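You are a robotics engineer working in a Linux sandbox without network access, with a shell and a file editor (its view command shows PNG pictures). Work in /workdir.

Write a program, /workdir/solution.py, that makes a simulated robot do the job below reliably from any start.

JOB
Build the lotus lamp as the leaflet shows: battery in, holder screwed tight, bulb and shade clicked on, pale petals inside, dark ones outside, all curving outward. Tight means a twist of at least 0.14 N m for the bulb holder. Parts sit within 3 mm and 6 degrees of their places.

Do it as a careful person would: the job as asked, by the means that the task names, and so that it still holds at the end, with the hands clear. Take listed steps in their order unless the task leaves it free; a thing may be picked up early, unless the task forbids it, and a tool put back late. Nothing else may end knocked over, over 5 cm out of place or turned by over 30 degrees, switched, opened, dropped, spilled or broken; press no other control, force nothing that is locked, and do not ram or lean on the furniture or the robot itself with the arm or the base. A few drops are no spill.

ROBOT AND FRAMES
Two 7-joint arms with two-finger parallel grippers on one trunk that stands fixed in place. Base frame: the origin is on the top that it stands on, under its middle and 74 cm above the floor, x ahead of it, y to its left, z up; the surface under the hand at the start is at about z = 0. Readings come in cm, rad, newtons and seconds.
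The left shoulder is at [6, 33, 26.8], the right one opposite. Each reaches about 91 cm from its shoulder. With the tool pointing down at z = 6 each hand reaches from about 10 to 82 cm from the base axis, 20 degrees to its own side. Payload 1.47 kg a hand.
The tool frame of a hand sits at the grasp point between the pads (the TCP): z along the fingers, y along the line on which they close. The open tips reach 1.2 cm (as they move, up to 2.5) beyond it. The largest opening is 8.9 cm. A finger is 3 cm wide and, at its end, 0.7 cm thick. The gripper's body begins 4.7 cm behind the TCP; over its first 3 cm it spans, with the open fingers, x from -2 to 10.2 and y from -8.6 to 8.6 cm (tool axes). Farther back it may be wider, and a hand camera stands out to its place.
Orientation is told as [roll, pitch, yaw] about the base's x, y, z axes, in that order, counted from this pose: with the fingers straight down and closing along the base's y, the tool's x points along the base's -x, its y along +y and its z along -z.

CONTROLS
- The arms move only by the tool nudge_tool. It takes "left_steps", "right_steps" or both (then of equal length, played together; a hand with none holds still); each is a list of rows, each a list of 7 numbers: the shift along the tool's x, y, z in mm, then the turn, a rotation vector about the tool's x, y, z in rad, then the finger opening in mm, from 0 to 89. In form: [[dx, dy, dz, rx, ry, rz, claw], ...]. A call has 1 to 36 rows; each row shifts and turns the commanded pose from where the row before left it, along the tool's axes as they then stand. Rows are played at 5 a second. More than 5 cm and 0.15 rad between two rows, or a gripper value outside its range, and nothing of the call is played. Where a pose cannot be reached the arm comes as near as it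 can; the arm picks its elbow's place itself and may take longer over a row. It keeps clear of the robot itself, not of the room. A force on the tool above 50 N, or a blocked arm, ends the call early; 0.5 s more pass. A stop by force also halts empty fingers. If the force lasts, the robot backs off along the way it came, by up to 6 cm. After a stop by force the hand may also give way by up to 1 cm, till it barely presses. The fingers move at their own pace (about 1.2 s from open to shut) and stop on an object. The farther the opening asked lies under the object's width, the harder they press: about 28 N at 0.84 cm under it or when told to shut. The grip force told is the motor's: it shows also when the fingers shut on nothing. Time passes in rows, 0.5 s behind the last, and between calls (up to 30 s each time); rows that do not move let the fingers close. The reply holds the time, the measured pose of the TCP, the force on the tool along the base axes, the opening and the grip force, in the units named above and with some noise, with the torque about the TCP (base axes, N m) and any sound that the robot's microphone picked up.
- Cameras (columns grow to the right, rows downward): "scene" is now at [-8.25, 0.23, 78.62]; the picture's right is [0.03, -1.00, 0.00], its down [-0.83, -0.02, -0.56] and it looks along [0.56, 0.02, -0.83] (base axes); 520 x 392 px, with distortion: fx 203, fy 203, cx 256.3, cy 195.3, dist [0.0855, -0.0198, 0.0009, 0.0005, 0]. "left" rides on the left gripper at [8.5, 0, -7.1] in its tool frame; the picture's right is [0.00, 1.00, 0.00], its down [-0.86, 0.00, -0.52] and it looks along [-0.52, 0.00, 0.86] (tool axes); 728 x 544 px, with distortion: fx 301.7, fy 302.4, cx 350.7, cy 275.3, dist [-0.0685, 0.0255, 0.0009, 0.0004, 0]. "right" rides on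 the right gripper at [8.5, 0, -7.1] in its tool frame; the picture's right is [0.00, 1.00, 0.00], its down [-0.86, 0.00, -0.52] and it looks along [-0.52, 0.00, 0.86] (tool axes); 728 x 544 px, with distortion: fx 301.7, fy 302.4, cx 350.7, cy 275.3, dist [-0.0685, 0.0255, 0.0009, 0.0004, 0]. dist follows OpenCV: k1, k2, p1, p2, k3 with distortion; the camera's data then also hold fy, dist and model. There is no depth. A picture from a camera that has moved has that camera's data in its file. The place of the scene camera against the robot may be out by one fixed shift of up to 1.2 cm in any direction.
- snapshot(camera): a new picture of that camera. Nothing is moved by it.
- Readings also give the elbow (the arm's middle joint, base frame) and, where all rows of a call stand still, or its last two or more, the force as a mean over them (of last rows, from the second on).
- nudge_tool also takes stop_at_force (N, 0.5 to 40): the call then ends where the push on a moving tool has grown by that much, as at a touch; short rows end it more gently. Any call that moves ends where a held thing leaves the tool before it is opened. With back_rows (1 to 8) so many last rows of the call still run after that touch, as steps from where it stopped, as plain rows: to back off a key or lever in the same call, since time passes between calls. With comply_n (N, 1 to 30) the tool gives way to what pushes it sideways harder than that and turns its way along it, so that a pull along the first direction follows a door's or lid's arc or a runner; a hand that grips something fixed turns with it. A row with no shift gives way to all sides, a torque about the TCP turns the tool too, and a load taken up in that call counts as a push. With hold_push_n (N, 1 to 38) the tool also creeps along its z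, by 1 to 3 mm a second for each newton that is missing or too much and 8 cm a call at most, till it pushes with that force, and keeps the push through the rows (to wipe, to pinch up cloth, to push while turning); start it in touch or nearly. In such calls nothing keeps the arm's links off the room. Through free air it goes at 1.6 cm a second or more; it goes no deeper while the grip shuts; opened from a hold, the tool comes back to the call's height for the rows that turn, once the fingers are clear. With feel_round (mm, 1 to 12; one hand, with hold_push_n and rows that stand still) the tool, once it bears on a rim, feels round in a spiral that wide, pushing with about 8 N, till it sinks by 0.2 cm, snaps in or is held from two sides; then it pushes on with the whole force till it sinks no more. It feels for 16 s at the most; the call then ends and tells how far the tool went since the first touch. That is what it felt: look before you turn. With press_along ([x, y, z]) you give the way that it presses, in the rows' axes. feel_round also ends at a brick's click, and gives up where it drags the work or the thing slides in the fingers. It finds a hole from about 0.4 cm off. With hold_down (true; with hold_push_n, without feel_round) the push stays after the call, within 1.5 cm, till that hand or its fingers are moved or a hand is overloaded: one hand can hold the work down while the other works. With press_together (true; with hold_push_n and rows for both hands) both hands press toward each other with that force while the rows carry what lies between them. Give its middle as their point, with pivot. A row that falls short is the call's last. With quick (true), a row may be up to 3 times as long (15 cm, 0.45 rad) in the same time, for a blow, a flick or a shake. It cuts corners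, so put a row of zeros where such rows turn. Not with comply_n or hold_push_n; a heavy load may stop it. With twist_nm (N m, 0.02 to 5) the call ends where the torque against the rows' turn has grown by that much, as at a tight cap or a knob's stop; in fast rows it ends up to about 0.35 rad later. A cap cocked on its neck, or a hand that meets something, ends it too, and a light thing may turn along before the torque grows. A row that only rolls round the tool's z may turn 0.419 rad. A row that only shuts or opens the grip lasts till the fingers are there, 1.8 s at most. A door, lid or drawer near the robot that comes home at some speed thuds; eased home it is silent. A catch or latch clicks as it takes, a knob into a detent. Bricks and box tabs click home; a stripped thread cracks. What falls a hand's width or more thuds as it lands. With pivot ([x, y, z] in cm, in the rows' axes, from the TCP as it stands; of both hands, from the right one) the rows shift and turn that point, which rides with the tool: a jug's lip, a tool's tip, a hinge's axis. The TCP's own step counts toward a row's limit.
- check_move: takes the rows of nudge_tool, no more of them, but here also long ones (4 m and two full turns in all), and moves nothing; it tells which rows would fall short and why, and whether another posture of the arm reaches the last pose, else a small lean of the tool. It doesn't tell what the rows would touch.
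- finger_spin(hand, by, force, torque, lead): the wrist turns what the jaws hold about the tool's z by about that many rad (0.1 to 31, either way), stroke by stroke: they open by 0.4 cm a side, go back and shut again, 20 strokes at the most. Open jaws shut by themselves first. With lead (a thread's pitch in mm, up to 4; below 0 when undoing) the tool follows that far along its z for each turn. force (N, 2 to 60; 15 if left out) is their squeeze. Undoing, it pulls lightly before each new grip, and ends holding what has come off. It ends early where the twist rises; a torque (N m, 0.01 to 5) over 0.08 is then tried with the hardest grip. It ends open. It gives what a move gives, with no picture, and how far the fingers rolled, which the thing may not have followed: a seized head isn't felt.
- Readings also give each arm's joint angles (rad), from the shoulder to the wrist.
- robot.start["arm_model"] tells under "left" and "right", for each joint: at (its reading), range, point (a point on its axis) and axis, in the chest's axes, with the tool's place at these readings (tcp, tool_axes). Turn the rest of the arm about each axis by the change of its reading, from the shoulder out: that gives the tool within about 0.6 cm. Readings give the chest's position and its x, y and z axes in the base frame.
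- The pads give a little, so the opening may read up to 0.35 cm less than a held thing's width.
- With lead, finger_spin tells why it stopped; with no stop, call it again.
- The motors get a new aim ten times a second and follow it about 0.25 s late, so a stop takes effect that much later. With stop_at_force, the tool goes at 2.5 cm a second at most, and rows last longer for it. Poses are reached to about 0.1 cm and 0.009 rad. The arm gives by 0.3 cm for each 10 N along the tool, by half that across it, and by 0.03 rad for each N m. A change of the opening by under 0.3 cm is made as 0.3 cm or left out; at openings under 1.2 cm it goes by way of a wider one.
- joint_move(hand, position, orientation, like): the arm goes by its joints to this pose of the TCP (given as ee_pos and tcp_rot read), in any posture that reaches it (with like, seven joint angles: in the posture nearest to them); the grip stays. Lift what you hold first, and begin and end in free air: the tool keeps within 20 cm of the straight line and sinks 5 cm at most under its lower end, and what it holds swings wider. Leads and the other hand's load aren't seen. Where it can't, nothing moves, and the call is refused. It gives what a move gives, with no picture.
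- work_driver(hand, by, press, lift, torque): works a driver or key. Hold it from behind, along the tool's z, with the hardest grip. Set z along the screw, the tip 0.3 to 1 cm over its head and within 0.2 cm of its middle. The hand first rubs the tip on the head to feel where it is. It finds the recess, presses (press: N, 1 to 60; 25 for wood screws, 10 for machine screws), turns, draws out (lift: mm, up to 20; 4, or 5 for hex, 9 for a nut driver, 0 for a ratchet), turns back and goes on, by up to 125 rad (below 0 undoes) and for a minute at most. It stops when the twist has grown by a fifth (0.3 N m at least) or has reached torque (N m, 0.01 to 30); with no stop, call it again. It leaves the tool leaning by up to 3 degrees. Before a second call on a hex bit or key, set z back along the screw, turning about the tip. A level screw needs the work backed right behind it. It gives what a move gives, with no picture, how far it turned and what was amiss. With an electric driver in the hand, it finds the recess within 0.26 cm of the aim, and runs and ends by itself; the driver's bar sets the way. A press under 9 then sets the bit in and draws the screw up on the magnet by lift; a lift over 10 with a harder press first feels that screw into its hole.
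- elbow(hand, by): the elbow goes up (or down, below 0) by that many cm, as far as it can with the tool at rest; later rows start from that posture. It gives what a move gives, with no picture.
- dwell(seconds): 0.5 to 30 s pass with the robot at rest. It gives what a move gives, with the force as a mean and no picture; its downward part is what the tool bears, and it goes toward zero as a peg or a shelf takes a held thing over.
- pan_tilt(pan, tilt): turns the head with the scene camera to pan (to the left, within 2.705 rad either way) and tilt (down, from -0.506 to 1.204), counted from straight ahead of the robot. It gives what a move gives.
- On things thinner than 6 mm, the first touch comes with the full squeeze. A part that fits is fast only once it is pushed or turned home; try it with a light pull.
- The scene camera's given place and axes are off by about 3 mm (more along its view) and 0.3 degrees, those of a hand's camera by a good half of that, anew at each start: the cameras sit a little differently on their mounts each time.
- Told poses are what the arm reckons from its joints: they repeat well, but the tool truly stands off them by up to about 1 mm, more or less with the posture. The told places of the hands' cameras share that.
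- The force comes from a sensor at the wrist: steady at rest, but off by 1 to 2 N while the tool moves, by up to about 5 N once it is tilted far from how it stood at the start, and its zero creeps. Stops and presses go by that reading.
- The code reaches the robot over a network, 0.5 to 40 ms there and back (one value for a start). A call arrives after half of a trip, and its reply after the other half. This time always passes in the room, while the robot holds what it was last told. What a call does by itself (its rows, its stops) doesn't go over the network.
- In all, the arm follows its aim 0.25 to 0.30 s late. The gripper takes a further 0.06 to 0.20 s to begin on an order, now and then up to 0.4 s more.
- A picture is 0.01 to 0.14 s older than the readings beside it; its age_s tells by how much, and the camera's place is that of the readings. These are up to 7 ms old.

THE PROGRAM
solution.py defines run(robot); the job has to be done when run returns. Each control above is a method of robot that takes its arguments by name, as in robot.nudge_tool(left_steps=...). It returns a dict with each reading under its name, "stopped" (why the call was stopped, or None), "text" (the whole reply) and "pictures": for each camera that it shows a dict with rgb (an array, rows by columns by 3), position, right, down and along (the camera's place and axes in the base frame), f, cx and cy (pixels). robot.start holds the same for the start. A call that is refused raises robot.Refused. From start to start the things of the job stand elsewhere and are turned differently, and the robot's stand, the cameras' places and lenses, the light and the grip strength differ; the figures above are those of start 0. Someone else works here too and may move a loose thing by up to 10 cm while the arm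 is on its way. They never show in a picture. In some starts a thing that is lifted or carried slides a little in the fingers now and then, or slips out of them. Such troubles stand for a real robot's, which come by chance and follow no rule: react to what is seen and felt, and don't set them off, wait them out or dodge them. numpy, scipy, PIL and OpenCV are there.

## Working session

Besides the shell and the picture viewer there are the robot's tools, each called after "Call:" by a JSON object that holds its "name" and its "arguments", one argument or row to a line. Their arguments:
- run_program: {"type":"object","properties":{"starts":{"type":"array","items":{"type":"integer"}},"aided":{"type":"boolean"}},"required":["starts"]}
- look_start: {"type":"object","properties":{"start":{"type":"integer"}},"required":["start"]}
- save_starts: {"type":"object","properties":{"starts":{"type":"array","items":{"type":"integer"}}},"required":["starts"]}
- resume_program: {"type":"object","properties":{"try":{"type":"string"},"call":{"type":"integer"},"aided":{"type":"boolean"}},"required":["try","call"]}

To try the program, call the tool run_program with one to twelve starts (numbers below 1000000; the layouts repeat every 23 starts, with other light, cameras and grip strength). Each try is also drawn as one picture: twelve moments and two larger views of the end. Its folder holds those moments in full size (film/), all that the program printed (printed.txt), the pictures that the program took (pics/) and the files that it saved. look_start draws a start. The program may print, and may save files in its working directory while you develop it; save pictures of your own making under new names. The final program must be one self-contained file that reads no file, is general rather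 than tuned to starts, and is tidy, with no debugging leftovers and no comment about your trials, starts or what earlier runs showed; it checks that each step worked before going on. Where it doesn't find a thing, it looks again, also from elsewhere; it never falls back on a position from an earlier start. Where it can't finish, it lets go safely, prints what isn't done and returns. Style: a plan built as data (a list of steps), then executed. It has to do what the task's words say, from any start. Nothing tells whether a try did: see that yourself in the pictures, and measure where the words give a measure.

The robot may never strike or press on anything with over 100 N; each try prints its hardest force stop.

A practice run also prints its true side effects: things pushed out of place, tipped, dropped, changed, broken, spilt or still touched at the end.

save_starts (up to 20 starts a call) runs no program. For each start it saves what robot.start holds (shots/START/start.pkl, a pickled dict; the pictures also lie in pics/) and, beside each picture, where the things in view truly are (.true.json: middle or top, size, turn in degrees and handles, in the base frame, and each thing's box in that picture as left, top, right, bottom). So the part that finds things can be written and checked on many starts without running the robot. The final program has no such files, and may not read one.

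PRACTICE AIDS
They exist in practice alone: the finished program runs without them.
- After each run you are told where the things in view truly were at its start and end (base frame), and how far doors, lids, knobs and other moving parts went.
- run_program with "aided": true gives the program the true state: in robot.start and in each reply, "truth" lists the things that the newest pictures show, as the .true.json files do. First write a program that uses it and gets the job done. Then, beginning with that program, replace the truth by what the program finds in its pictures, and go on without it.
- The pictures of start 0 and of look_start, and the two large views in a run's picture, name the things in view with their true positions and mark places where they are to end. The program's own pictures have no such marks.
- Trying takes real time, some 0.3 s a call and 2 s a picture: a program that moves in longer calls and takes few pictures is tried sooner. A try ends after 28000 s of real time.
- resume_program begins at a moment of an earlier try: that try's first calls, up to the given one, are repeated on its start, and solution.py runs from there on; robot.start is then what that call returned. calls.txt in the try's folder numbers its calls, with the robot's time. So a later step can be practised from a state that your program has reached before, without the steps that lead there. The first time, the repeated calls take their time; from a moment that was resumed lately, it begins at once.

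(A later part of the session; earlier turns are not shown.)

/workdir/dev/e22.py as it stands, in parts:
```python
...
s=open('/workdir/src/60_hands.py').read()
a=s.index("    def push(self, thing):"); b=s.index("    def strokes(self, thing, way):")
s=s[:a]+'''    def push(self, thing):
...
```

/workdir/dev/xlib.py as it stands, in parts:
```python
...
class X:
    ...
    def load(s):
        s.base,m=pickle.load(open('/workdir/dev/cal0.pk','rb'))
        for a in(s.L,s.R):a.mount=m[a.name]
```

```bash
cd /workdir && cat > dev/t_72.py <<'EOF'
import glob,json,numpy as np,re
from PIL import Image,ImageDraw
runs=sorted(glob.glob('/workdir/runs/049_start*'))
Y={1152:-3,1155:-3,1169:-3,1170:-3}
S=130;A=Image.new('RGB',(12*S,12*S))
for i,r in enumerate(runs):
    calls=[l.split() for l in open(r+'/calls.txt') if l[0].isdigit()]
    spin=next(int(c[0]) for c in calls if c[3]=='finger_spin')
    c=np.array([44,Y.get(int(r[-4:]),2),7.]);k=0
    for p in sorted(glob.glob(r+'/pics/*.png'),key=lambda s:int(s.split('/')[-1].split('_')[0])):
        n=int(p.split('/')[-1].split('_')[0])
        if n<51 or 'scene' in p: continue
        j=json.load(open(p[:-3]+'json'));d=c-j['position'];z=d@j['along']
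        if np.linalg.norm(d)>27 or z<5 or np.linalg.norm((d+np.array(j['along'])*0)[:2])>12: continue
        u,v=j['cx']+j['f']*(d@j['right'])/z,j['cy']+j['f']*(d@j['down'])/z;h=j['f']*4.6/z
        im=Image.open(p).convert('RGB').crop((int(u-h),int(v-h),int(u+h),int(v+h))).resize((S,S),Image.LANCZOS)
        ImageDraw.Draw(im).text((2,2),f'{r[-4:]} {n}',fill=(0,255,0))
        # keep only pictures with the fingers wide open or well above
        A.paste(im,(k*S,i*S));k+=1
        if k==12:break
A.save('/workdir/v/a.png')
EOF
python3 dev/t_72.py
```

```text
(no output)
```

View /workdir/v/a.png

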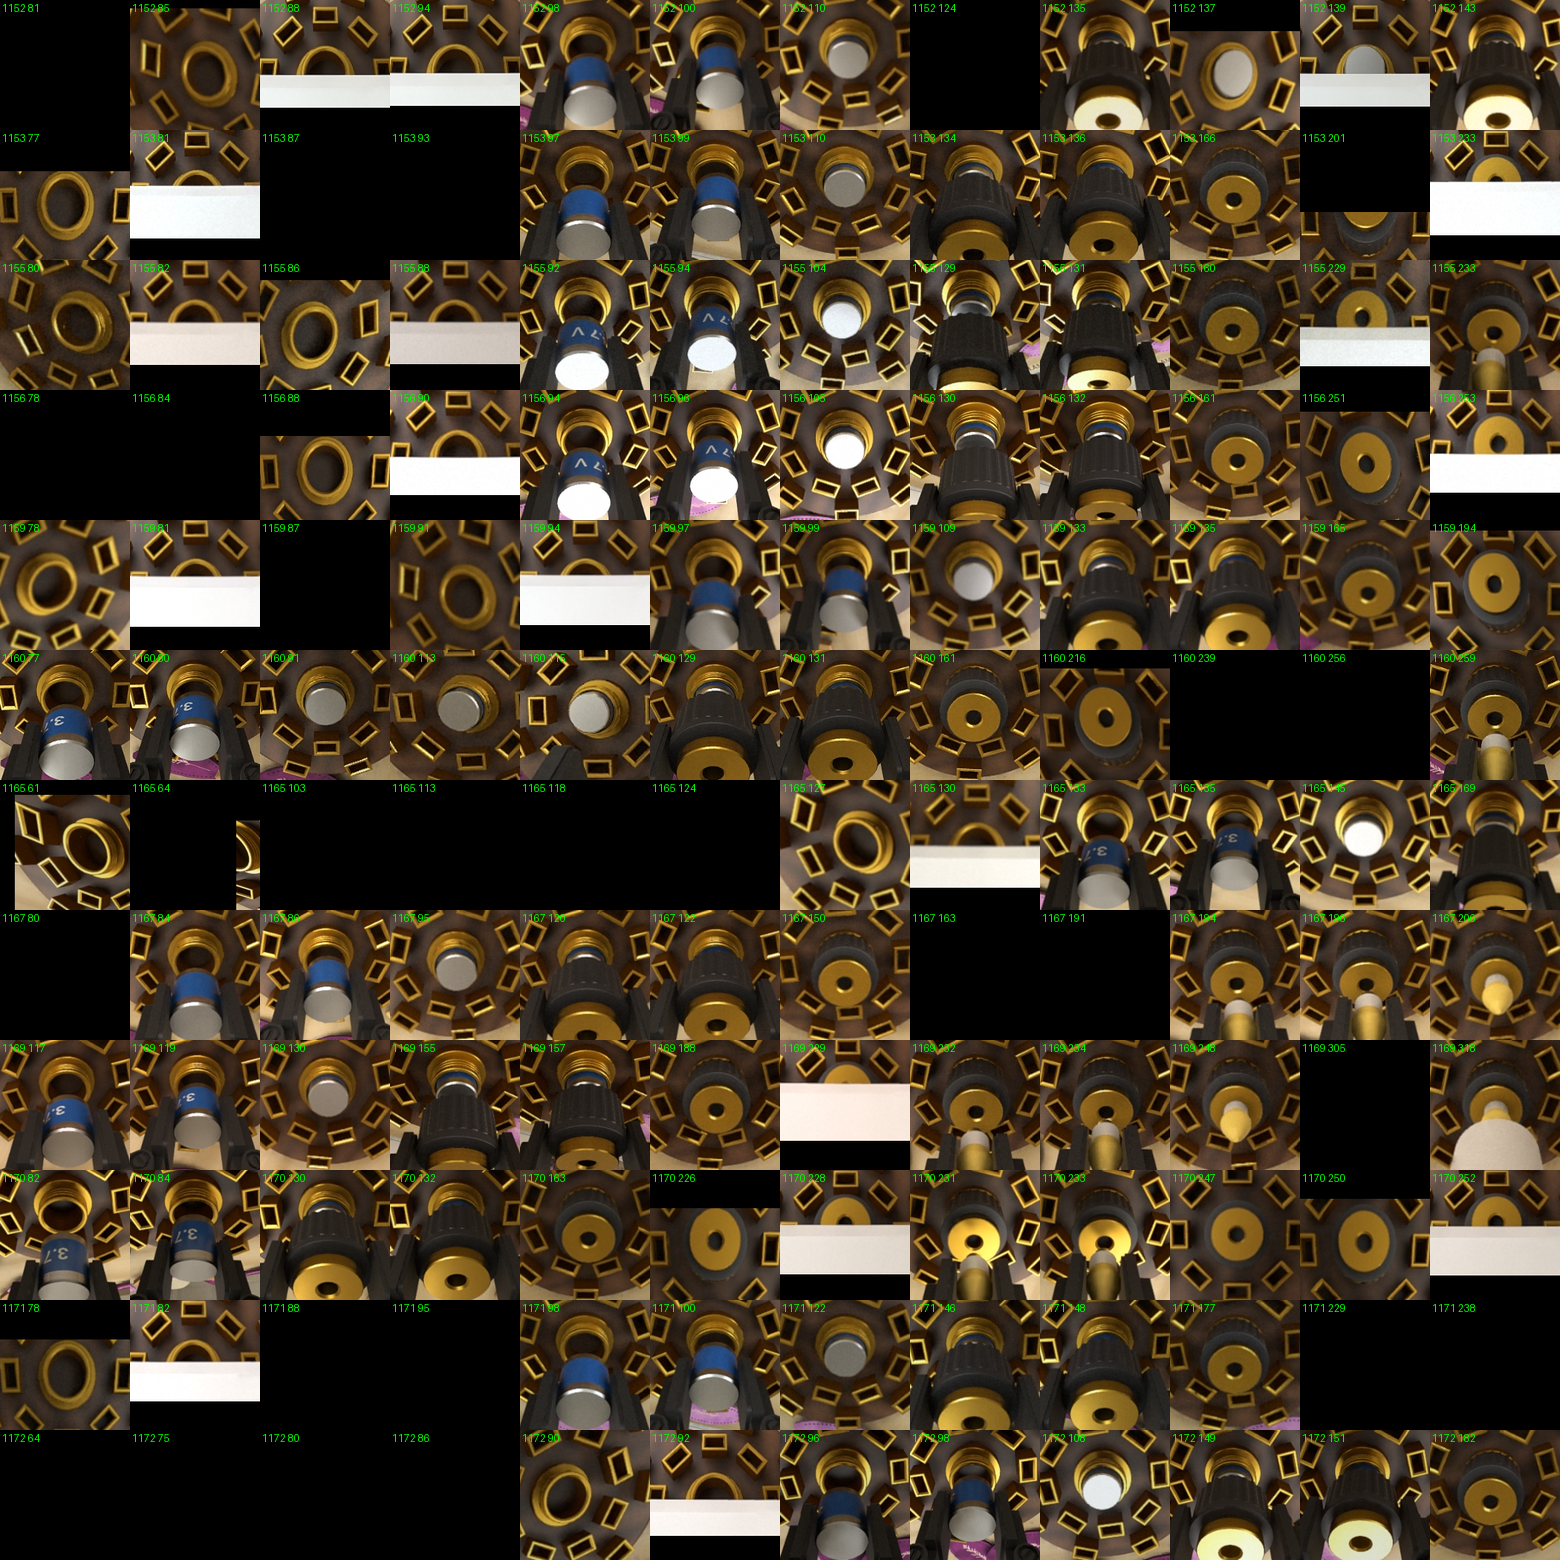

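Call:
{"name": "run_program", "arguments": {
  "starts": [1380,1381,1384,1387,1388,1391,1392,1393,1394,1396,1398,1402],
  "aided": false
}}

```text
start 1380: the program ran to its end; ended at 1311 s after 892 calls; force stops 0; side effects: none; picture: runs/050_start1380/film.png
truly, at the start (base frame, cm): battery pack middle [35.7, -37.6, 2.6], turned -76.0 degrees; pale lamp petal middle [56.4, -41.6, 1.2], turned 150.0 degrees; pale lamp petal middle [35.7, -19.8, 2.3], turned 24.0 degrees; pale lamp petal middle [48.1, -40.0, 1.3], turned 19.0 degrees; pale lamp petal middle [61.4, 6.6, 1.4], turned -147.0 degrees; pale lamp petal middle [60.9, -4.6, 1.4], turned -157.0 degrees; pale lamp petal middle [61.7, -19.1, 1.4], turned -15.0 degrees; pale lamp petal middle [51.2, -14.3, 2.2], turned -178.0 degrees; pale lamp petal middle [39.1, -25.9, 1.4], turned 10.0 degrees; dark lamp petal middle [51.2, 7.5, 2.8], turned 165.0 degrees; dark lamp petal middle [49.1, 22.7, 3.1], turned 54.0 degrees; dark lamp petal middle [52.4, 30.2, 3.2], turned 177.0 degrees; dark lamp petal middle [38.1, 20.0, 2.6], turned -15.0 degrees; dark lamp petal middle [41.9, 25.0, 7.1], turned 90.0 degrees; dark lamp petal middle [37.6, 41.6, 1.0], turned 47.0 degrees; dark lamp petal middle [32.1, 31.2, 1.8], turned 13.0 degrees
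truly, at the end (base frame, cm): pale lamp petal middle [48.2, -7.2, 8.6], turned -135.0 degrees; pale lamp petal middle [38.2, -3.0, 8.6], turned 90.0 degrees; pale lamp petal middle [39.9, -7.2, 8.6], turned 135.0 degrees; pale lamp petal middle [44.1, -8.9, 8.6], turned 180.0 degrees; pale lamp petal middle [44.1, 2.8, 8.6], turned 0.0 degrees; pale lamp petal middle [39.9, 1.1, 8.6], turned 45.0 degrees; pale lamp petal middle [49.9, -3.0, 8.6], turned -90.0 degrees; pale lamp petal middle [48.2, 1.1, 8.6], turned -45.0 degrees; dark lamp petal middle [52.9, 0.6, 9.1], turned -68.0 degrees; dark lamp petal middle [47.7, -11.9, 9.1], turned -158.0 degrees; dark lamp petal middle [35.2, -6.7, 9.1], turned 112.0 degrees; dark lamp petal middle [40.4, 5.8, 9.1], turned 22.0 degrees; dark lamp petal middle [47.8, 5.8, 9.1], turned -23.0 degrees; dark lamp petal middle [52.9, -6.7, 9.1], turned -113.0 degrees; dark lamp petal middle [35.2, 0.6, 9.1], turned 67.0 degrees; dark lamp petal middle [40.4, -11.9, 9.1], turned 157.0 degrees
battery in: the battery is not where it was
dark petal in socket 4: the dark petal seems to have moved
The lamp is built.

start 1381: the program ran to its end; ended at 1512 s after 1022 calls; force stops 0; side effects: none; picture: runs/050_start1381/film.png
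truly, at the start (base frame, cm): battery pack middle [48.2, -42.4, 1.5], turned -3.0 degrees; pale lamp petal middle [52.4, -10.4, 1.4], turned -139.0 degrees; pale lamp petal middle [38.4, -10.8, 1.4], turned -141.0 degrees; pale lamp petal middle [47.5, -22.2, 1.4], turned -10.0 degrees; pale lamp petal middle [61.9, -5.7, 1.4], turned -151.0 degrees; pale lamp petal middle [27.1, -25.3, 1.0], turned -14.0 degrees; pale lamp petal middle [58.5, -31.7, 1.4], turned -117.0 degrees; pale lamp petal middle [47.5, -30.4, 1.4], turned 87.0 degrees; pale lamp petal middle [62.8, -20.0, 1.4], turned 166.0 degrees; dark lamp petal middle [42.2, 45.5, 1.0], turned -27.0 degrees; dark lamp petal middle [50.1, 30.0, 7.1], turned 90.0 degrees; dark lamp petal middle [32.0, 44.6, 1.1], turned -19.0 degrees; dark lamp petal middle [48.7, 41.7, 1.7], turned 87.0 degrees; dark lamp petal middle [31.0, 32.5, 1.6], turned -23.0 degrees; dark lamp petal middle [39.7, 26.1, 2.3], turned 164.0 degrees; dark lamp petal middle [31.4, 20.1, 3.4], turned 60.0 degrees
truly, at the end (base frame, cm): pale lamp petal middle [44.1, 7.9, 8.6], turned 0.0 degrees; pale lamp petal middle [49.9, 1.9, 8.6], turned -90.0 degrees; pale lamp petal middle [44.0, -3.9, 8.6], turned 180.0 degrees; pale lamp petal middle [38.1, 2.0, 8.6], turned 90.0 degrees; pale lamp petal middle [48.1, -2.2, 8.6], turned -135.0 degrees; pale lamp petal middle [39.8, -2.1, 8.6], turned 135.0 degrees; pale lamp petal middle [39.9, 6.2, 8.6], turned 45.0 degrees; pale lamp petal middle [48.2, 6.1, 8.6], turned -45.0 degrees; dark lamp petal middle [47.6, -6.9, 9.1], turned -158.0 degrees; dark lamp petal middle [52.9, 5.6, 9.1], turned -68.0 degrees; dark lamp petal middle [40.3, -6.9, 9.1], turned 157.0 degrees; dark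 lamp petal middle [35.1, -1.7, 9.1], turned 112.0 degrees; dark lamp petal middle [35.2, 5.7, 9.1], turned 67.0 degrees; dark lamp petal middle [52.9, -1.7, 9.1], turned -113.0 degrees; dark lamp petal middle [47.7, 10.8, 9.1], turned -23.0 degrees; dark lamp petal middle [40.4, 10.9, 9.1], turned 22.0 degrees
pale petal in socket 1: the left hand finds no way to the pale petal
pale petal in socket 3: the pale petal does not go in
dark petal in socket 1: the dark petal was missed
The lamp is built.

start 1384: the program ran to its end; ended at 1346 s after 916 calls; force stops 0; side effects: none; picture: runs/050_start1384/film.png
truly, at the start (base frame, cm): battery pack middle [37.4, -34.1, 2.6], turned -101.0 degrees; pale lamp petal middle [54.6, -15.4, 1.9], turned -119.0 degrees; pale lamp petal middle [48.4, -12.5, 1.5], turned 179.0 degrees; pale lamp petal middle [30.8, -32.5, 1.4], turned 177.0 degrees; pale lamp petal middle [59.7, 12.2, 1.4], turned 59.0 degrees; pale lamp petal middle [46.7, -38.4, 1.0], turned 173.0 degrees; pale lamp petal middle [34.7, -11.3, 1.4], turned 161.0 degrees; pale lamp petal middle [60.5, -14.7, 1.4], turned -157.0 degrees; pale lamp petal middle [42.5, -15.2, 2.3], turned 60.0 degrees; dark lamp petal middle [55.5, 21.8, 3.0], turned 102.0 degrees; dark lamp petal middle [51.4, 26.6, 3.5], turned -158.0 degrees; dark lamp petal middle [32.4, 44.5, 1.1], turned -75.0 degrees; dark lamp petal middle [37.8, 14.7, 1.6], turned 141.0 degrees; dark lamp petal middle [62.7, 44.4, 1.1], turned -12.0 degrees; dark lamp petal middle [41.9, 38.0, 7.1], turned 90.0 degrees; dark lamp petal middle [46.4, 42.4, 1.6], turned 84.0 degrees
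truly, at the end (base frame, cm): pale lamp petal middle [39.8, -2.2, 8.6], turned 135.0 degrees; pale lamp petal middle [48.1, -2.2, 8.6], turned -135.0 degrees; pale lamp petal middle [44.0, 7.8, 8.6], turned 0.0 degrees; pale lamp petal middle [49.9, 2.0, 8.6], turned -90.0 degrees; pale lamp petal middle [38.1, 2.0, 8.6], turned 90.0 degrees; pale lamp petal middle [44.0, -3.9, 8.6], turned 180.0 degrees; pale lamp petal middle [39.9, 6.2, 8.6], turned 45.0 degrees; pale lamp petal middle [48.2, 6.1, 8.6], turned -45.0 degrees; dark lamp petal middle [35.1, -1.7, 9.1], turned 112.0 degrees; dark lamp petal middle [40.3, 10.9, 9.1], turned 22.0 degrees; dark lamp petal middle [52.8, -1.7, 9.1], turned -113.0 degrees; dark lamp petal middle [52.9, 5.6, 9.1], turned -68.0 degrees; dark lamp petal middle [40.3, -6.9, 9.1], turned 157.0 degrees; dark lamp petal middle [47.7, -6.9, 9.1], turned -158.0 degrees; dark lamp petal middle [35.1, 5.7, 9.1], turned 67.0 degrees; dark lamp petal middle [47.7, 10.8, 9.1], turned -23.0 degrees
pale petal in socket 2: the pale petal was missed
The lamp is built.

start 1387: the program ran to its end; ended at 1422 s after 934 calls; force stops 0; side effects: none; picture: runs/050_start1387/film.png
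truly, at the start (base frame, cm): battery pack middle [57.1, -27.5, 2.6], turned -154.0 degrees; pale lamp petal middle [61.9, -5.6, 1.4], turned 21.0 degrees; pale lamp petal middle [42.4, -35.9, 1.9], turned -52.0 degrees; pale lamp petal middle [62.8, -33.7, 1.4], turned -5.0 degrees; pale lamp petal middle [48.7, -24.9, 2.1], turned 30.0 degrees; pale lamp petal middle [35.9, -43.8, 1.3], turned 69.0 degrees; pale lamp petal middle [27.4, -33.5, 1.0], turned -168.0 degrees; pale lamp petal middle [38.0, -29.2, 2.2], turned -23.0 degrees; pale lamp petal middle [49.7, -16.0, 1.4], turned 86.0 degrees; dark lamp petal middle [48.3, 16.6, 3.3], turned 40.0 degrees; dark lamp petal middle [50.1, 25.0, 7.1], turned 90.0 degrees; dark lamp petal middle [60.3, 39.5, 1.2], turned -53.0 degrees; dark lamp petal middle [41.9, 17.0, 7.1], turned 90.0 degrees; dark lamp petal middle [44.6, 26.0, 3.4], turned -128.0 degrees; dark lamp petal middle [40.7, 32.8, 2.5], turned 166.0 degrees; dark lamp petal middle [33.7, 17.0, 7.1], turned 90.0 degrees
truly, at the end (base frame, cm): pale lamp petal middle [44.0, 2.9, 8.6], turned 0.0 degrees; pale lamp petal middle [48.1, -7.2, 8.6], turned -135.0 degrees; pale lamp petal middle [44.0, -8.9, 8.6], turned 180.0 degrees; pale lamp petal middle [39.8, -7.1, 8.6], turned 135.0 degrees; pale lamp petal middle [48.1, 1.1, 8.6], turned -45.0 degrees; pale lamp petal middle [39.9, 1.2, 8.6], turned 45.0 degrees; pale lamp petal middle [38.1, -3.0, 8.6], turned 90.0 degrees; pale lamp petal middle [49.9, -3.1, 8.6], turned -90.0 degrees; dark lamp petal middle [52.9, 0.6, 9.1], turned -68.0 degrees; dark lamp petal middle [47.8, 5.8, 9.1], turned -23.0 degrees; dark lamp petal middle [35.1, 0.7, 9.1], turned 67.0 degrees; dark lamp petal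 middle [40.4, 5.9, 9.1], turned 22.0 degrees; dark lamp petal middle [52.8, -6.7, 9.1], turned -113.0 degrees; dark lamp petal middle [40.3, -11.9, 9.1], turned 157.0 degrees; dark lamp petal middle [35.1, -6.6, 9.1], turned 112.0 degrees; dark lamp petal middle [47.6, -11.9, 9.1], turned -158.0 degrees
holder screwed tight: the holder seems to have moved
pale petal in socket 2: the pale petal does not go in
The lamp is built.

start 1388: the program ran to its end; ended at 1774 s after 1168 calls; force stops 0; side effects: none; picture: runs/050_start1388/film.png
truly, at the start (base frame, cm): battery pack middle [48.0, -21.4, 2.6], turned -84.0 degrees; pale lamp petal middle [47.0, -26.9, 2.2], turned -135.0 degrees; pale lamp petal middle [47.6, -40.1, 0.7], turned 87.0 degrees; pale lamp petal middle [62.3, -14.2, 1.4], turned -18.0 degrees; pale lamp petal middle [36.1, -36.5, 1.2], turned 25.0 degrees; pale lamp petal middle [62.1, 2.1, 1.3], turned 30.0 degrees; pale lamp petal middle [50.6, -13.0, 1.4], turned -93.0 degrees; pale lamp petal middle [57.7, -6.9, 1.4], turned 88.0 degrees; pale lamp petal middle [30.1, -29.2, 1.8], turned 37.0 degrees; dark lamp petal middle [37.8, 17.4, 2.3], turned 66.0 degrees; dark lamp petal middle [46.3, 23.5, 3.2], turned 102.0 degrees; dark lamp petal middle [47.3, 44.7, 1.0], turned 18.0 degrees; dark lamp petal middle [53.5, 38.7, 3.2], turned 67.0 degrees; dark lamp petal middle [40.8, 23.7, 3.0], turned -175.0 degrees; dark lamp petal middle [33.8, 41.6, 1.6], turned 50.0 degrees; dark lamp petal middle [25.2, 34.9, 1.0], turned 133.0 degrees
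truly, at the end (base frame, cm): pale lamp petal middle [44.0, -3.9, 8.6], turned 180.0 degrees; pale lamp petal middle [48.2, -2.2, 8.6], turned -135.0 degrees; pale lamp petal middle [38.2, 2.0, 8.6], turned 90.0 degrees; pale lamp petal middle [39.9, 6.1, 8.6], turned 45.0 degrees; pale lamp petal middle [39.9, -2.2, 8.6], turned 135.0 degrees; pale lamp petal middle [49.9, 1.9, 8.6], turned -90.0 degrees; pale lamp petal middle [44.0, 7.8, 8.6], turned 0.0 degrees; pale lamp petal middle [48.2, 6.1, 8.6], turned -45.0 degrees; dark lamp petal middle [52.9, -1.7, 9.1], turned -113.0 degrees; dark lamp petal middle [52.9, 5.6, 9.1], turned -68.0 degrees; dark lamp petal middle [35.2, 5.7, 9.1], turned 67.0 degrees; dark lamp petal middle [35.1, -1.7, 9.1], turned 112.0 degrees; dark lamp petal middle [40.4, 10.8, 9.1], turned 22.0 degrees; dark lamp petal middle [47.7, -6.9, 9.1], turned -158.0 degrees; dark lamp petal middle [47.7, 10.8, 9.1], turned -23.0 degrees; dark lamp petal middle [40.3, -6.9, 9.1], turned 157.0 degrees
holder screwed tight: the holder seems to have moved
dark petal in socket 1: the dark petal seems to have moved
dark petal in socket 1: the dark petal was missed
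dark petal in socket 6: no dark petal is to be seen
dark petal in socket 8: the left hand finds no way to the lamp
The lamp is built.

start 1391: the program ran to its end; ended at 1430 s after 974 calls; force stops 0; side effects: none; picture: runs/050_start1391/film.png
truly, at the start (base frame, cm): battery pack middle [60.1, -3.5, 2.6], turned 132.0 degrees; pale lamp petal middle [48.2, -25.7, 1.5], turned -30.0 degrees; pale lamp petal middle [32.4, -14.7, 1.4], turned -3.0 degrees; pale lamp petal middle [45.1, -37.2, 1.8], turned 145.0 degrees; pale lamp petal middle [52.0, -13.5, 2.1], turned 5.0 degrees; pale lamp petal middle [61.8, -13.0, 1.3], turned 146.0 degrees; pale lamp petal middle [32.1, -34.0, 1.4], turned 123.0 degrees; pale lamp petal middle [45.2, -10.1, 2.2], turned -161.0 degrees; pale lamp petal middle [35.7, -21.1, 2.2], turned 134.0 degrees; dark lamp petal middle [56.9, 6.2, 2.4], turned 75.0 degrees; dark lamp petal middle [54.2, 42.1, 1.6], turned 84.0 degrees; dark lamp petal middle [52.6, 36.0, 4.4], turned -109.0 degrees; dark lamp petal middle [44.1, 47.2, 1.0], turned -37.0 degrees; dark lamp petal middle [40.1, 35.1, 1.6], turned 2.0 degrees; dark lamp petal middle [51.7, 16.5, 1.6], turned -146.0 degrees; dark lamp petal middle [58.6, 20.9, 2.1], turned 84.0 degrees
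truly, at the end (base frame, cm): pale lamp petal middle [39.9, 6.2, 8.6], turned 45.0 degrees; pale lamp petal middle [38.2, 2.0, 8.6], turned 90.0 degrees; pale lamp petal middle [48.2, -2.2, 8.6], turned -135.0 degrees; pale lamp petal middle [44.1, 7.9, 8.6], turned 0.0 degrees; pale lamp petal middle [44.1, -3.9, 8.6], turned 180.0 degrees; pale lamp petal middle [39.9, -2.2, 8.6], turned 135.0 degrees; pale lamp petal middle [49.9, 2.0, 8.6], turned -90.0 degrees; pale lamp petal middle [48.2, 6.2, 8.6], turned -45.0 degrees; dark lamp petal middle [52.9, 5.6, 9.1], turned -68.0 degrees; dark lamp petal middle [47.7, -6.9, 9.1], turned -158.0 degrees; dark lamp petal middle [52.9, -1.7, 9.1], turned -113.0 degrees; dark lamp petal middle [35.2, 5.7, 9.1], turned 67.0 degrees; dark lamp petal middle [35.2, -1.7, 9.1], turned 112.0 degrees; dark lamp petal middle [40.4, 10.9, 9.1], turned 22.0 degrees; dark lamp petal middle [40.4, -6.9, 9.1], turned 157.0 degrees; dark lamp petal middle [47.7, 10.8, 9.1], turned -23.0 degrees
shade clicked on: the dark petal is not where it was
dark petal in socket 7: the dark petal seems to have moved
The lamp is built.

start 1392: the program ran to its end; ended at 1489 s after 977 calls; force stops 0; side effects: none; picture: runs/050_start1392/film.png
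truly, at the start (base frame, cm): battery pack middle [40.7, -32.9, 2.6], turned -43.0 degrees; pale lamp petal middle [39.8, -11.9, 1.5], turned 57.0 degrees; pale lamp petal middle [41.3, -23.1, 2.1], turned 148.0 degrees; pale lamp petal middle [47.8, -36.5, 1.2], turned -20.0 degrees; pale lamp petal middle [51.1, -10.6, 1.4], turned -95.0 degrees; pale lamp petal middle [59.1, -3.3, 1.4], turned 115.0 degrees; pale lamp petal middle [27.5, -28.6, 1.2], turned -123.0 degrees; pale lamp petal middle [30.3, -24.5, 1.6], turned 92.0 degrees; pale lamp petal middle [55.3, -40.0, 0.9], turned -88.0 degrees; dark lamp petal middle [59.3, 12.3, 1.5], turned 106.0 degrees; dark lamp petal middle [52.4, 12.1, 2.3], turned -175.0 degrees; dark lamp petal middle [60.0, 46.6, 1.0], turned -34.0 degrees; dark lamp petal middle [54.1, 26.3, 2.7], turned -151.0 degrees; dark lamp petal middle [41.9, 30.0, 7.1], turned 90.0 degrees; dark lamp petal middle [41.1, 36.7, 2.5], turned 132.0 degrees; dark lamp petal middle [38.0, 19.8, 2.6], turned -45.0 degrees
truly, at the end (base frame, cm): pale lamp petal middle [49.7, 1.5, 8.6], turned -90.0 degrees; pale lamp petal middle [43.8, -4.3, 8.6], turned -180.0 degrees; pale lamp petal middle [48.0, -2.6, 8.6], turned -135.0 degrees; pale lamp petal middle [43.8, 7.4, 8.6], turned 0.0 degrees; pale lamp petal middle [37.9, 1.5, 8.6], turned 90.0 degrees; pale lamp petal middle [47.9, 5.7, 8.6], turned -45.0 degrees; pale lamp petal middle [39.7, 5.7, 8.6], turned 45.0 degrees; pale lamp petal middle [39.6, -2.6, 8.6], turned 135.0 degrees; dark lamp petal middle [40.1, 10.4, 9.1], turned 23.0 degrees; dark lamp petal middle [47.5, 10.4, 9.1], turned -22.0 degrees; dark lamp petal middle [52.7, -2.1, 9.1], turned -112.0 degrees; dark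 lamp petal middle [34.9, -2.1, 9.1], turned 113.0 degrees; dark lamp petal middle [47.5, -7.3, 9.1], turned -157.0 degrees; dark lamp petal middle [34.9, 5.2, 9.1], turned 68.0 degrees; dark lamp petal middle [52.7, 5.2, 9.1], turned -67.0 degrees; dark lamp petal middle [40.1, -7.3, 9.1], turned 158.0 degrees
dark petal in socket 2: the dark petal was missed
dark petal in socket 2: the left hand finds no way to the dark petal
dark petal in socket 6: the dark petal does not go in
The lamp is built.

start 1393: the program ran to its end; ended at 1425 s after 954 calls; force stops 0; side effects: none; picture: runs/050_start1393/film.png
truly, at the start (base frame, cm): battery pack middle [58.1, 4.4, 2.6], turned -29.0 degrees; pale lamp petal middle [59.9, -9.9, 1.4], turned -44.0 degrees; pale lamp petal middle [55.2, -25.7, 2.3], turned -101.0 degrees; pale lamp petal middle [30.4, -36.6, 1.2], turned 25.0 degrees; pale lamp petal middle [29.0, -21.1, 1.4], turned 105.0 degrees; pale lamp petal middle [39.8, -12.4, 1.4], turned 22.0 degrees; pale lamp petal middle [54.8, -16.5, 2.3], turned 25.0 degrees; pale lamp petal middle [36.4, -34.5, 1.4], turned -157.0 degrees; pale lamp petal middle [27.4, -28.8, 1.1], turned -96.0 degrees; dark lamp petal middle [50.7, 13.2, 3.6], turned 149.0 degrees; dark lamp petal middle [50.1, 30.0, 7.1], turned 90.0 degrees; dark lamp petal middle [35.8, 27.9, 3.2], turned -142.0 degrees; dark lamp petal middle [40.9, 22.4, 3.1], turned 132.0 degrees; dark lamp petal middle [62.9, 9.0, 1.5], turned 160.0 degrees; dark lamp petal middle [47.5, 34.4, 2.4], turned 161.0 degrees; dark lamp petal middle [33.7, 22.0, 7.1], turned 90.0 degrees
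truly, at the end (base frame, cm): pale lamp petal middle [44.1, 7.9, 8.6], turned 0.0 degrees; pale lamp petal middle [38.2, 2.0, 8.6], turned 90.0 degrees; pale lamp petal middle [39.9, -2.1, 8.6], turned 135.0 degrees; pale lamp petal middle [48.2, -2.2, 8.6], turned -135.0 degrees; pale lamp petal middle [49.9, 2.0, 8.6], turned -90.0 degrees; pale lamp petal middle [44.1, -3.9, 8.6], turned 180.0 degrees; pale lamp petal middle [48.2, 6.1, 8.6], turned -45.0 degrees; pale lamp petal middle [39.9, 6.2, 8.6], turned 45.0 degrees; dark lamp petal middle [52.9, 5.7, 9.1], turned -68.0 degrees; dark lamp petal middle [47.7, -6.9, 9.1], turned -158.0 degrees; dark lamp petal middle [35.2, -1.6, 9.1], turned 112.0 degrees; dark lamp petal middle [40.4, -6.9, 9.1], turned 157.0 degrees; dark lamp petal middle [52.9, -1.7, 9.1], turned -113.0 degrees; dark lamp petal middle [47.7, 10.9, 9.1], turned -23.0 degrees; dark lamp petal middle [40.4, 10.9, 9.1], turned 22.0 degrees; dark lamp petal middle [35.2, 5.7, 9.1], turned 67.0 degrees
holder screwed tight: the holder seems to have moved
The lamp is built.

start 1394: the program ran to its end; ended at 1324 s after 918 calls; force stops 0; side effects: none; picture: runs/050_start1394/film.png
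truly, at the start (base frame, cm): battery pack middle [55.5, -16.7, 2.6], turned -165.0 degrees; pale lamp petal middle [37.1, -9.8, 1.4], turned -120.0 degrees; pale lamp petal middle [47.6, -25.1, 1.9], turned -22.0 degrees; pale lamp petal middle [59.1, -33.5, 1.4], turned -145.0 degrees; pale lamp petal middle [44.2, -12.0, 1.8], turned -128.0 degrees; pale lamp petal middle [51.1, -37.7, 1.7], turned -148.0 degrees; pale lamp petal middle [60.5, -7.7, 1.4], turned -69.0 degrees; pale lamp petal middle [59.6, -23.4, 1.4], turned 148.0 degrees; pale lamp petal middle [35.1, -38.1, 1.3], turned 120.0 degrees; dark lamp petal middle [50.1, 22.0, 7.1], turned 90.0 degrees; dark lamp petal middle [60.7, 24.7, 2.0], turned 48.0 degrees; dark lamp petal middle [32.4, 43.8, 1.2], turned -26.0 degrees; dark lamp petal middle [42.7, 14.8, 2.8], turned -163.0 degrees; dark lamp petal middle [57.8, 30.8, 2.2], turned 158.0 degrees; dark lamp petal middle [41.9, 38.0, 7.1], turned 90.0 degrees; dark lamp petal middle [55.1, 14.6, 1.6], turned 54.0 degrees
truly, at the end (base frame, cm): pale lamp petal middle [44.2, 7.8, 8.6], turned 0.0 degrees; pale lamp petal middle [48.3, -2.2, 8.6], turned -135.0 degrees; pale lamp petal middle [48.3, 6.1, 8.6], turned -45.0 degrees; pale lamp petal middle [50.0, 1.9, 8.6], turned -90.0 degrees; pale lamp petal middle [40.0, 6.1, 8.6], turned 45.0 degrees; pale lamp petal middle [38.3, 2.0, 8.6], turned 90.0 degrees; pale lamp petal middle [44.1, -3.9, 8.6], turned 180.0 degrees; pale lamp petal middle [39.9, -2.2, 8.6], turned 135.0 degrees; dark lamp petal middle [53.0, 5.6, 9.1], turned -68.0 degrees; dark lamp petal middle [47.9, 10.8, 9.1], turned -23.0 degrees; dark lamp petal middle [47.7, -6.9, 9.1], turned -158.0 degrees; dark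 lamp petal middle [53.0, -1.8, 9.1], turned -113.0 degrees; dark lamp petal middle [35.3, 5.7, 9.1], turned 67.0 degrees; dark lamp petal middle [35.3, -1.7, 9.1], turned 112.0 degrees; dark lamp petal middle [40.5, 10.8, 9.1], turned 22.0 degrees; dark lamp petal middle [40.4, -6.9, 9.1], turned 157.0 degrees
dark petal in socket 2: the left arm was stopped on its way: stopped (left hand): the arm was blocked (upper arm on something outside); the commanded pose is now the measured one
The lamp is built.

start 1396: the program ran to its end; ended at 1551 s after 1043 calls; force stops 0; side effects: none; picture: runs/050_start1396/film.png
truly, at the start (base frame, cm): battery pack middle [61.9, -20.4, 2.6], turned -20.0 degrees; pale lamp petal middle [62.4, -12.0, 1.4], turned -163.0 degrees; pale lamp petal middle [46.6, -13.2, 1.4], turned -163.0 degrees; pale lamp petal middle [35.2, -38.1, 1.1], turned -132.0 degrees; pale lamp petal middle [41.3, -14.9, 1.7], turned 140.0 degrees; pale lamp petal middle [28.2, -29.8, 1.1], turned -79.0 degrees; pale lamp petal middle [60.2, -36.6, 1.2], turned 171.0 degrees; pale lamp petal middle [32.4, -14.1, 1.4], turned -174.0 degrees; pale lamp petal middle [54.2, -24.0, 2.3], turned -30.0 degrees; dark lamp petal middle [60.9, 45.3, 1.0], turned 13.0 degrees; dark lamp petal middle [45.6, 39.5, 3.2], turned -101.0 degrees; dark lamp petal middle [55.0, 44.3, 1.4], turned -94.0 degrees; dark lamp petal middle [53.8, 14.6, 1.6], turned 129.0 degrees; dark lamp petal middle [35.8, 24.5, 3.1], turned -144.0 degrees; dark lamp petal middle [32.6, 44.0, 1.2], turned -89.0 degrees; dark lamp petal middle [59.1, 34.2, 1.6], turned -9.0 degrees
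truly, at the end (base frame, cm): pale lamp petal middle [49.9, 1.9, 8.6], turned -90.0 degrees; pale lamp petal middle [48.2, -2.2, 8.6], turned -135.0 degrees; pale lamp petal middle [44.0, -3.9, 8.6], turned 180.0 degrees; pale lamp petal middle [39.8, -2.2, 8.6], turned 135.0 degrees; pale lamp petal middle [38.1, 2.0, 8.6], turned 90.0 degrees; pale lamp petal middle [48.2, 6.1, 8.6], turned -45.0 degrees; pale lamp petal middle [39.9, 6.1, 8.6], turned 45.0 degrees; pale lamp petal middle [44.0, 7.8, 8.6], turned 0.0 degrees; dark lamp petal middle [47.6, -7.0, 9.1], turned -158.0 degrees; dark lamp petal middle [52.9, -1.8, 9.1], turned -113.0 degrees; dark lamp petal middle [35.1, -1.7, 9.1], turned 112.0 degrees; dark lamp petal middle [52.9, 5.6, 9.1], turned -68.0 degrees; dark lamp petal middle [40.4, 10.8, 9.1], turned 22.0 degrees; dark lamp petal middle [40.3, -6.9, 9.1], turned 157.0 degrees; dark lamp petal middle [35.2, 5.7, 9.1], turned 67.0 degrees; dark lamp petal middle [47.8, 10.8, 9.1], turned -23.0 degrees
holder screwed tight: the holder is not where it was
pale petal in socket 1: the pale petal does not go in
dark petal in socket 1: the dark petal does not go in
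dark petal in socket 6: the dark petal is not where it was
dark petal in socket 6: the dark petal does not go in
The lamp is built.

start 1398: the program ran to its end; ended at 1776 s after 1212 calls; force stops 0; side effects: none; picture: runs/050_start1398/film.png
truly, at the start (base frame, cm): battery pack middle [57.6, 4.5, 2.6], turned -6.0 degrees; pale lamp petal middle [39.0, -12.3, 1.5], turned 115.0 degrees; pale lamp petal middle [41.7, -28.8, 2.2], turned 162.0 degrees; pale lamp petal middle [49.7, -29.7, 2.2], turned 148.0 degrees; pale lamp petal middle [60.1, -7.3, 1.4], turned -174.0 degrees; pale lamp petal middle [39.5, -20.4, 1.5], turned 2.0 degrees; pale lamp petal middle [41.4, -38.3, 1.4], turned 77.0 degrees; pale lamp petal middle [33.4, -23.9, 2.0], turned 115.0 degrees; pale lamp petal middle [33.4, -36.7, 2.0], turned 103.0 degrees; dark lamp petal middle [45.2, 17.0, 1.6], turned 148.0 degrees; dark lamp petal middle [58.8, 27.8, 1.8], turned 3.0 degrees; dark lamp petal middle [43.3, 33.8, 3.1], turned -158.0 degrees; dark lamp petal middle [55.1, 11.3, 2.5], turned 133.0 degrees; dark lamp petal middle [31.0, 24.0, 1.6], turned 176.0 degrees; dark lamp petal middle [29.2, 36.1, 1.6], turned 153.0 degrees; dark lamp petal middle [38.5, 25.0, 2.4], turned 7.0 degrees
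truly, at the end (base frame, cm): pale lamp petal middle [48.1, -2.3, 8.6], turned -135.0 degrees; pale lamp petal middle [38.1, 2.0, 8.6], turned 90.0 degrees; pale lamp petal middle [44.0, -4.0, 8.6], turned 180.0 degrees; pale lamp petal middle [49.9, 1.9, 8.6], turned -90.0 degrees; pale lamp petal middle [39.8, -2.2, 8.6], turned 135.0 degrees; pale lamp petal middle [39.9, 6.1, 8.6], turned 45.0 degrees; pale lamp petal middle [44.1, 7.8, 8.6], turned 0.0 degrees; pale lamp petal middle [48.2, 6.0, 8.6], turned -45.0 degrees; dark lamp petal middle [52.9, 5.6, 9.1], turned -68.0 degrees; dark lamp petal middle [35.1, -1.7, 9.1], turned 112.0 degrees; dark lamp petal middle [47.7, -7.0, 9.1], turned -158.0 degrees; dark lamp petal middle [40.4, 10.8, 9.1], turned 22.0 degrees; dark lamp petal middle [40.3, -7.0, 9.1], turned 157.0 degrees; dark lamp petal middle [47.7, 10.8, 9.1], turned -23.0 degrees; dark lamp petal middle [52.9, -1.8, 9.1], turned -113.0 degrees; dark lamp petal middle [35.2, 5.6, 9.1], turned 67.0 degrees
pale petal in socket 1: the pale petal does not go in
pale petal in socket 3: the pale petal does not go in
pale petal in socket 8: the pale petal was missed
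dark petal in socket 5: the dark petal was missed
dark petal in socket 8: the dark petal was missed
dark petal in socket 8: the dark petal was missed
dark petal in socket 8: the dark petal was missed
dark petal in socket 8: the dark petal was missed
dark petal in socket 8: the dark petal was missed
dark petal in socket 8: the left hand finds no way to the lamp
The lamp is built.

start 1402: the program ran to its end; ended at 1587 s after 1075 calls; force stops 0; side effects: none; picture: runs/050_start1402/film.png
truly, at the start (base frame, cm): battery pack middle [58.4, -4.6, 2.6], turned -24.0 degrees; pale lamp petal middle [36.4, -37.2, 1.4], turned -77.0 degrees; pale lamp petal middle [41.7, -13.0, 2.1], turned 19.0 degrees; pale lamp petal middle [58.6, -19.3, 1.4], turned -44.0 degrees; pale lamp petal middle [59.1, -37.3, 1.4], turned -118.0 degrees; pale lamp petal middle [42.3, -21.9, 1.4], turned 83.0 degrees; pale lamp petal middle [47.1, -11.6, 1.4], turned -127.0 degrees; pale lamp petal middle [43.9, -29.4, 1.9], turned 115.0 degrees; pale lamp petal middle [30.2, -25.6, 1.6], turned 65.0 degrees; dark lamp petal middle [64.9, 24.3, 1.0], turned -75.0 degrees; dark lamp petal middle [46.5, 27.4, 2.5], turned -173.0 degrees; dark lamp petal middle [57.9, 8.0, 1.7], turned -177.0 degrees; dark lamp petal middle [50.4, 17.4, 2.2], turned -175.0 degrees; dark lamp petal middle [50.5, 42.1, 2.1], turned 54.0 degrees; dark lamp petal middle [47.3, 45.9, 0.7], turned -84.0 degrees; dark lamp petal middle [59.8, 0.8, 1.5], turned 124.0 degrees
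truly, at the end (base frame, cm): pale lamp petal middle [39.9, 6.2, 8.6], turned 45.0 degrees; pale lamp petal middle [44.1, 7.9, 8.6], turned 0.0 degrees; pale lamp petal middle [38.2, 2.0, 8.6], turned 90.0 degrees; pale lamp petal middle [39.9, -2.1, 8.6], turned 135.0 degrees; pale lamp petal middle [48.2, -2.1, 8.6], turned -135.0 degrees; pale lamp petal middle [49.9, 2.0, 8.6], turned -90.0 degrees; pale lamp petal middle [48.2, 6.2, 8.6], turned -45.0 degrees; pale lamp petal middle [44.1, -3.9, 8.6], turned 180.0 degrees; dark lamp petal middle [40.4, -6.8, 9.1], turned 157.0 degrees; dark lamp petal middle [47.7, -6.9, 9.1], turned -158.0 degrees; dark lamp petal middle [35.2, -1.6, 9.1], turned 112.0 degrees; dark lamp petal middle [40.4, 10.9, 9.1], turned 22.0 degrees; dark lamp petal middle [47.7, 10.9, 9.1], turned -23.0 degrees; dark lamp petal middle [52.9, -1.7, 9.1], turned -113.0 degrees; dark lamp petal middle [52.9, 5.7, 9.1], turned -68.0 degrees; dark lamp petal middle [35.2, 5.7, 9.1], turned 67.0 degrees
bulb clicked on: the bulb does not go in
bulb clicked on: the bulb does not click
dark petal in socket 2: the dark petal seems to have moved
The lamp is built.
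```

```bash
cd /workdir && cp solution.py dev/clean_050.py && cat runs/050_start1394/printed.txt && ls runs/050_start1394/film && python3 - <<'EOF'
import json,glob
r='/workdir/runs/050_start1394'
calls=[l.split() for l in open(r+'/calls.txt') if l[0].isdigit()]
out=[]
for c,p in zip(calls[1:],calls):
    if 880<float(c[1])<1080: out.append(f"{c[0]}:{c[3][:1]}{float(c[1])-float(p[1]):.1f}" + (f"@{c[1]}" if c[3]=='joint_move' else '')+(' '.join(c[4:]) if len(c)>4 else ''))
print(' '.join(out))
EOF
cat src/35_base.py | sed -n 1,50p; grep -rn -i "arm was blocked" runs/*/printed.txt runs/*/log.txt 2>/dev/null | cut -c1-230 | head -20
```

```text
dark petal in socket 2: the left arm was stopped on its way: stopped (left hand): the arm was blocked (upper arm on something outside); the commanded pose is now the measured one
The lamp is built.
00_0s.png
01_32s.png
02_86s.png
03_128s.png
04_247s.png
05_345s.png
06_429s.png
07_591s.png
08_810s.png
09_1052s.png
10_1167s.png
11_1324s.png
578:n1.3 579:n1.3 580:j5.7@887.9 581:s0.0 582:j2.6@890.5 583:n1.7 584:s0.0 585:n0.9 586:n2.9 587:n1.4 588:n1.1 589:n0.7 590:n1.5 591:s0.0 592:s0.0 593:n2.3 594:j2.8@905.8 595:j1.7@907.5 596:s0.0 597:n2.0 598:s0.0 599:n1.0 600:n0.7 601:n3.3 602:n0.9 603:n1.2 604:n1.5 605:n1.3 606:s0.0 607:j5.2@924.6 608:s0.0 609:n2.0 610:n1.3 611:s0.0 612:n0.8 613:n3.0 614:n1.1 615:n2.0 616:n1.1 617:j4.7@940.6 618:s0.0 619:n2.2 620:s0.0 621:n1.0 622:n0.7 623:n3.4 624:n0.9 625:n0.9 626:n1.6 627:n1.5 628:n1.3 629:s0.0 630:j2.1@956.2 631:j1.1@957.3 632:s0.0 633:n1.6 634:n1.3 635:s0.0 636:n1.0 637:n2.9 638:n1.4 639:n1.3 640:n1.3 641:j6.2@974.3 642:s0.0 643:j3.2@977.5 644:n1.7 645:s0.0 646:n0.9 647:n2.9 648:n1.4 649:n1.1 650:n0.8 651:n1.4 652:s0.0 653:s0.1 654:j3.5@991.3 655:j2.1@993.4 656:s0.0 657:n2.2 658:s0.0 659:n1.0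 660:n0.7 661:n1.8 662:n1.2 663:n0.9 664:n0.9 665:n1.0 666:n0.9 667:n0.9 668:n1.0 669:n0.9 670:n0.9 671:n1.0 672:n0.9 673:n0.9 674:n1.0 675:n1.3 676:n1.6 677:n1.2 678:s0.0 679:j3.1@1018.7 680:j2.3@1021.0 681:s0.0 682:n1.7 683:n1.4 684:s0.0 685:n0.8 686:n2.9 687:n1.3 688:n2.0 689:n1.1 690:j2.7@1034.9 691:s0.0 692:n2.8 693:s0.0 694:n1.1 695:n0.7 696:n3.5 697:n0.9 698:n1.6 699:n1.5 700:n1.2 701:s0.1 702:j3.5@1051.8 703:s0.0 704:n1.6 705:n1.3 706:s0.0 707:n0.8 708:n3.2 709:n1.1 710:n0.9 711:n1.4 712:n1.2 713:j4.1@1067.4 714:s0.0 715:j3.3@1070.7 716:n1.7 717:s0.0 718:n0.9 719:n2.7 720:n1.3 721:n1.2 722:n0.9
# ---------------------------------------------------------------------------- the lamp's base

SOCKET_TOP, CUP_TOP, BOARD_TOP = 4.68, 5.18, 0.88
SOCKETS = {PALE: [turn(EZ, (k - 2) * np.pi / 4) @ shift(0, 4.62, SOCKET_TOP) for k in range(8)],
           DARK: [turn(EZ, (k - 1.5) * np.pi / 4) @ shift(0, 7.45, SOCKET_TOP) for k in range(8)]}
STANDS = [shift(x, side * y, 2.8) @ turn(EZ, np.pi / 2)
          for side in (-1, 1) for x in (-8.2, 0, 8.2) for y in (20, 28, 36) if x >= 0 or y < 36]


class Rims:
    """The bright rims of the sockets, in the frame of the lamp's base: origin under its middle, x as the robot's."""

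    def __init__(self):
        spots, outward = [], []
        for (width, depth), sink, sign in (((2.3, 1.48), 0.1, 1), ((1.64, 0.84), 0.25, -1)):
            for side in (-1, 1):
                spots += [(s * width / 2, side * depth / 2, -sink) for s in (-0.7, -0.25, 0.25, 0.7)]
                spots += [(side * width / 2, s * depth / 2, -sink) for s in (-0.4, 0.4)]
                outward += [sign * side * EY] * 4 + [sign * side * EX] * 2
        sockets = SOCKETS[PALE] + SOCKETS[DARK]
        self.spots = np.concatenate([carry(socket, spots) for socket in sockets])
        self.outward = np.concatenate([outward @ socket[:3, :3].T for socket in sockets])
        self.middle = SOCKET_TOP * EZ

    def edges(self, view, _, pose):
        pixels, ahead, out = view.project(carry(pose, [self.spots, self.spots + 0.1 * np.cross(self.outward, EZ),
                                                       self.spots + 0.05 * self.outward]))
        normals = unit(ahead - pixels) @ [[0, 1], [-1, 0]]
        normals *= np.sign(np.sum(normals * (out - pixels), 1, keepdims=True))
        keep = (sample(view.free, pixels) > 0) & (view.colours(pixels)[:, 0] < 0.2)
        return self.spots[keep], pixels[keep], normals[keep], None


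RIMS = Rims()


def lattice(*ranges):
    return np.stack(np.meshgrid(*[np.linspace(*span) for span in ranges], indexing='ij'), -1).reshape(-1, len(ranges))


def base_points():
    """Points on the lamp's base and its sockets."""
    disc = lattice((-9.3, 9.3, 32), (-9.3, 9.3, 32), (2.55, 2.55, 1))
    disc = [disc[np.hypot(disc[:, 0], disc[:, 1]) < 9],
            [9.25 * heading(a) + 2.45 * EZ for a in np.arange(0, 6.28, 0.05)]]
    sockets = [carry(pose, lattice((-1.15, 1.15, 5), (-0.74, 0.74, 3), (-1, 0, 2)))
               for pose in sum(SOCKETS.values(), [])]
    return np.concatenate(disc + sockets + [[1.9 * heading(a) + CUP_TOP * EZ for a in np.arange(0, 6.28, 0.3)]])


runs/011_start0/printed.txt:17:<run_path>.Trouble: the right arm was stopped on its way: stopped (right hand): the arm was blocked (upper arm on something outside); the commanded pose is now the measured one
runs/019_start1/printed.txt:20:<run_path>.Trouble: the right arm was stopped on its way: stopped (right hand): the arm was blocked (upper arm on something outside); the commanded pose is now the measured one
runs/050_start1394/printed.txt:1:dark petal in socket 2: the left arm was stopped on its way: stopped (left hand): the arm was blocked (upper arm on something outside); the commanded pose is now the measured one
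runs/008_start0/log.txt:94:STOP stopped in row 4 (left hand): the arm was blocked (forearm on something outside); the commanded pose is now the measured one
runs/008_start0/log.txt:105:STOP stopped in row 6 (left hand): the arm was blocked (upper arm on something outside); the commanded pose is now the measured one
runs/008_start0/log.txt:110:STOP stopped in row 4 (left hand): the arm was blocked (upper arm on something outside); the commanded pose is now the measured one
runs/008_start0/log.txt:120:STOP stopped in row 1 (right hand): the arm was blocked (upper arm on something outside); the commanded pose is now the measured one
runs/011_start0/log.txt:35:#28 t51.9 joint R [62.28, -35.86, 13.59] [0.457, -0.077, 1.436] F[0.3, -0.1, -0.1] w8.85 g0.1 q[ 0.3  1.  -0.9  1.   0.7  1.8  1.3]  the right upper arm leant on something, up to 57 N | hardest press of 
runs/019_start1/log.txt:23:#22 t35.0 joint R [32.88, -42.73, 28.66] [0.093, 0.136, -1.972] F[0.3, 0.2, 0.0] w8.88 g0.0 q[ 0.4 -1.  -0.6  2.5 -0.4  1.4 -1.1]  the right upper arm leant on something, up to 72 N | hardest press of ba
runs/040_start130/log.txt:5113:#270 t481.9 joint R [48.19, -24.34, 51.76] [-1.475, 0.426, 2.05] F[0.6, -0.6, -0.8] w8.88 g0.0 q[ 0.6 -0.8 -0.2  2.4  1.7 -0.1 -0.7]  the right forearm leant on something, up to 55 N | hardest press 
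runs/040_start130/log.txt:5114:battery in: the right arm was stopped on its way: stopped (right hand): the arm was blocked (forearm on something outside); the commanded pose is now the measured one
runs/040_start130/log.txt:5115:RES !!!! Trouble the right arm was stopped on its way: stopped (right hand): the arm was blocked (forearm on something outside); the commanded pose is now the measured one 
runs/045_start250/log.txt:5475:#917 t1566.2 nudge L [66.34, 4.22, 3.39] [-0.375, -0.559, -1.234] F[0.6, -0.3, -0.4] w6.76 g0.2 T-0.08 q[ 0.46  1.01 -0.36  1.2   1.04  1.25  1.55] {'stop_at_force': 4} the left upper arm leant on so
runs/047_start709/log.txt:988:#77 t122.5 nudge R [40.27, -26.81, 25.22] [0.623, 0.839, -1.536] F[0.2, -0.5, 1.0] w8.89 g0.0 T0.06 q[ 0.19 -0.87 -0.35  2.94  0.98  0.62 -2.15]  the right upper arm leant on something, up to 46 N | h
```

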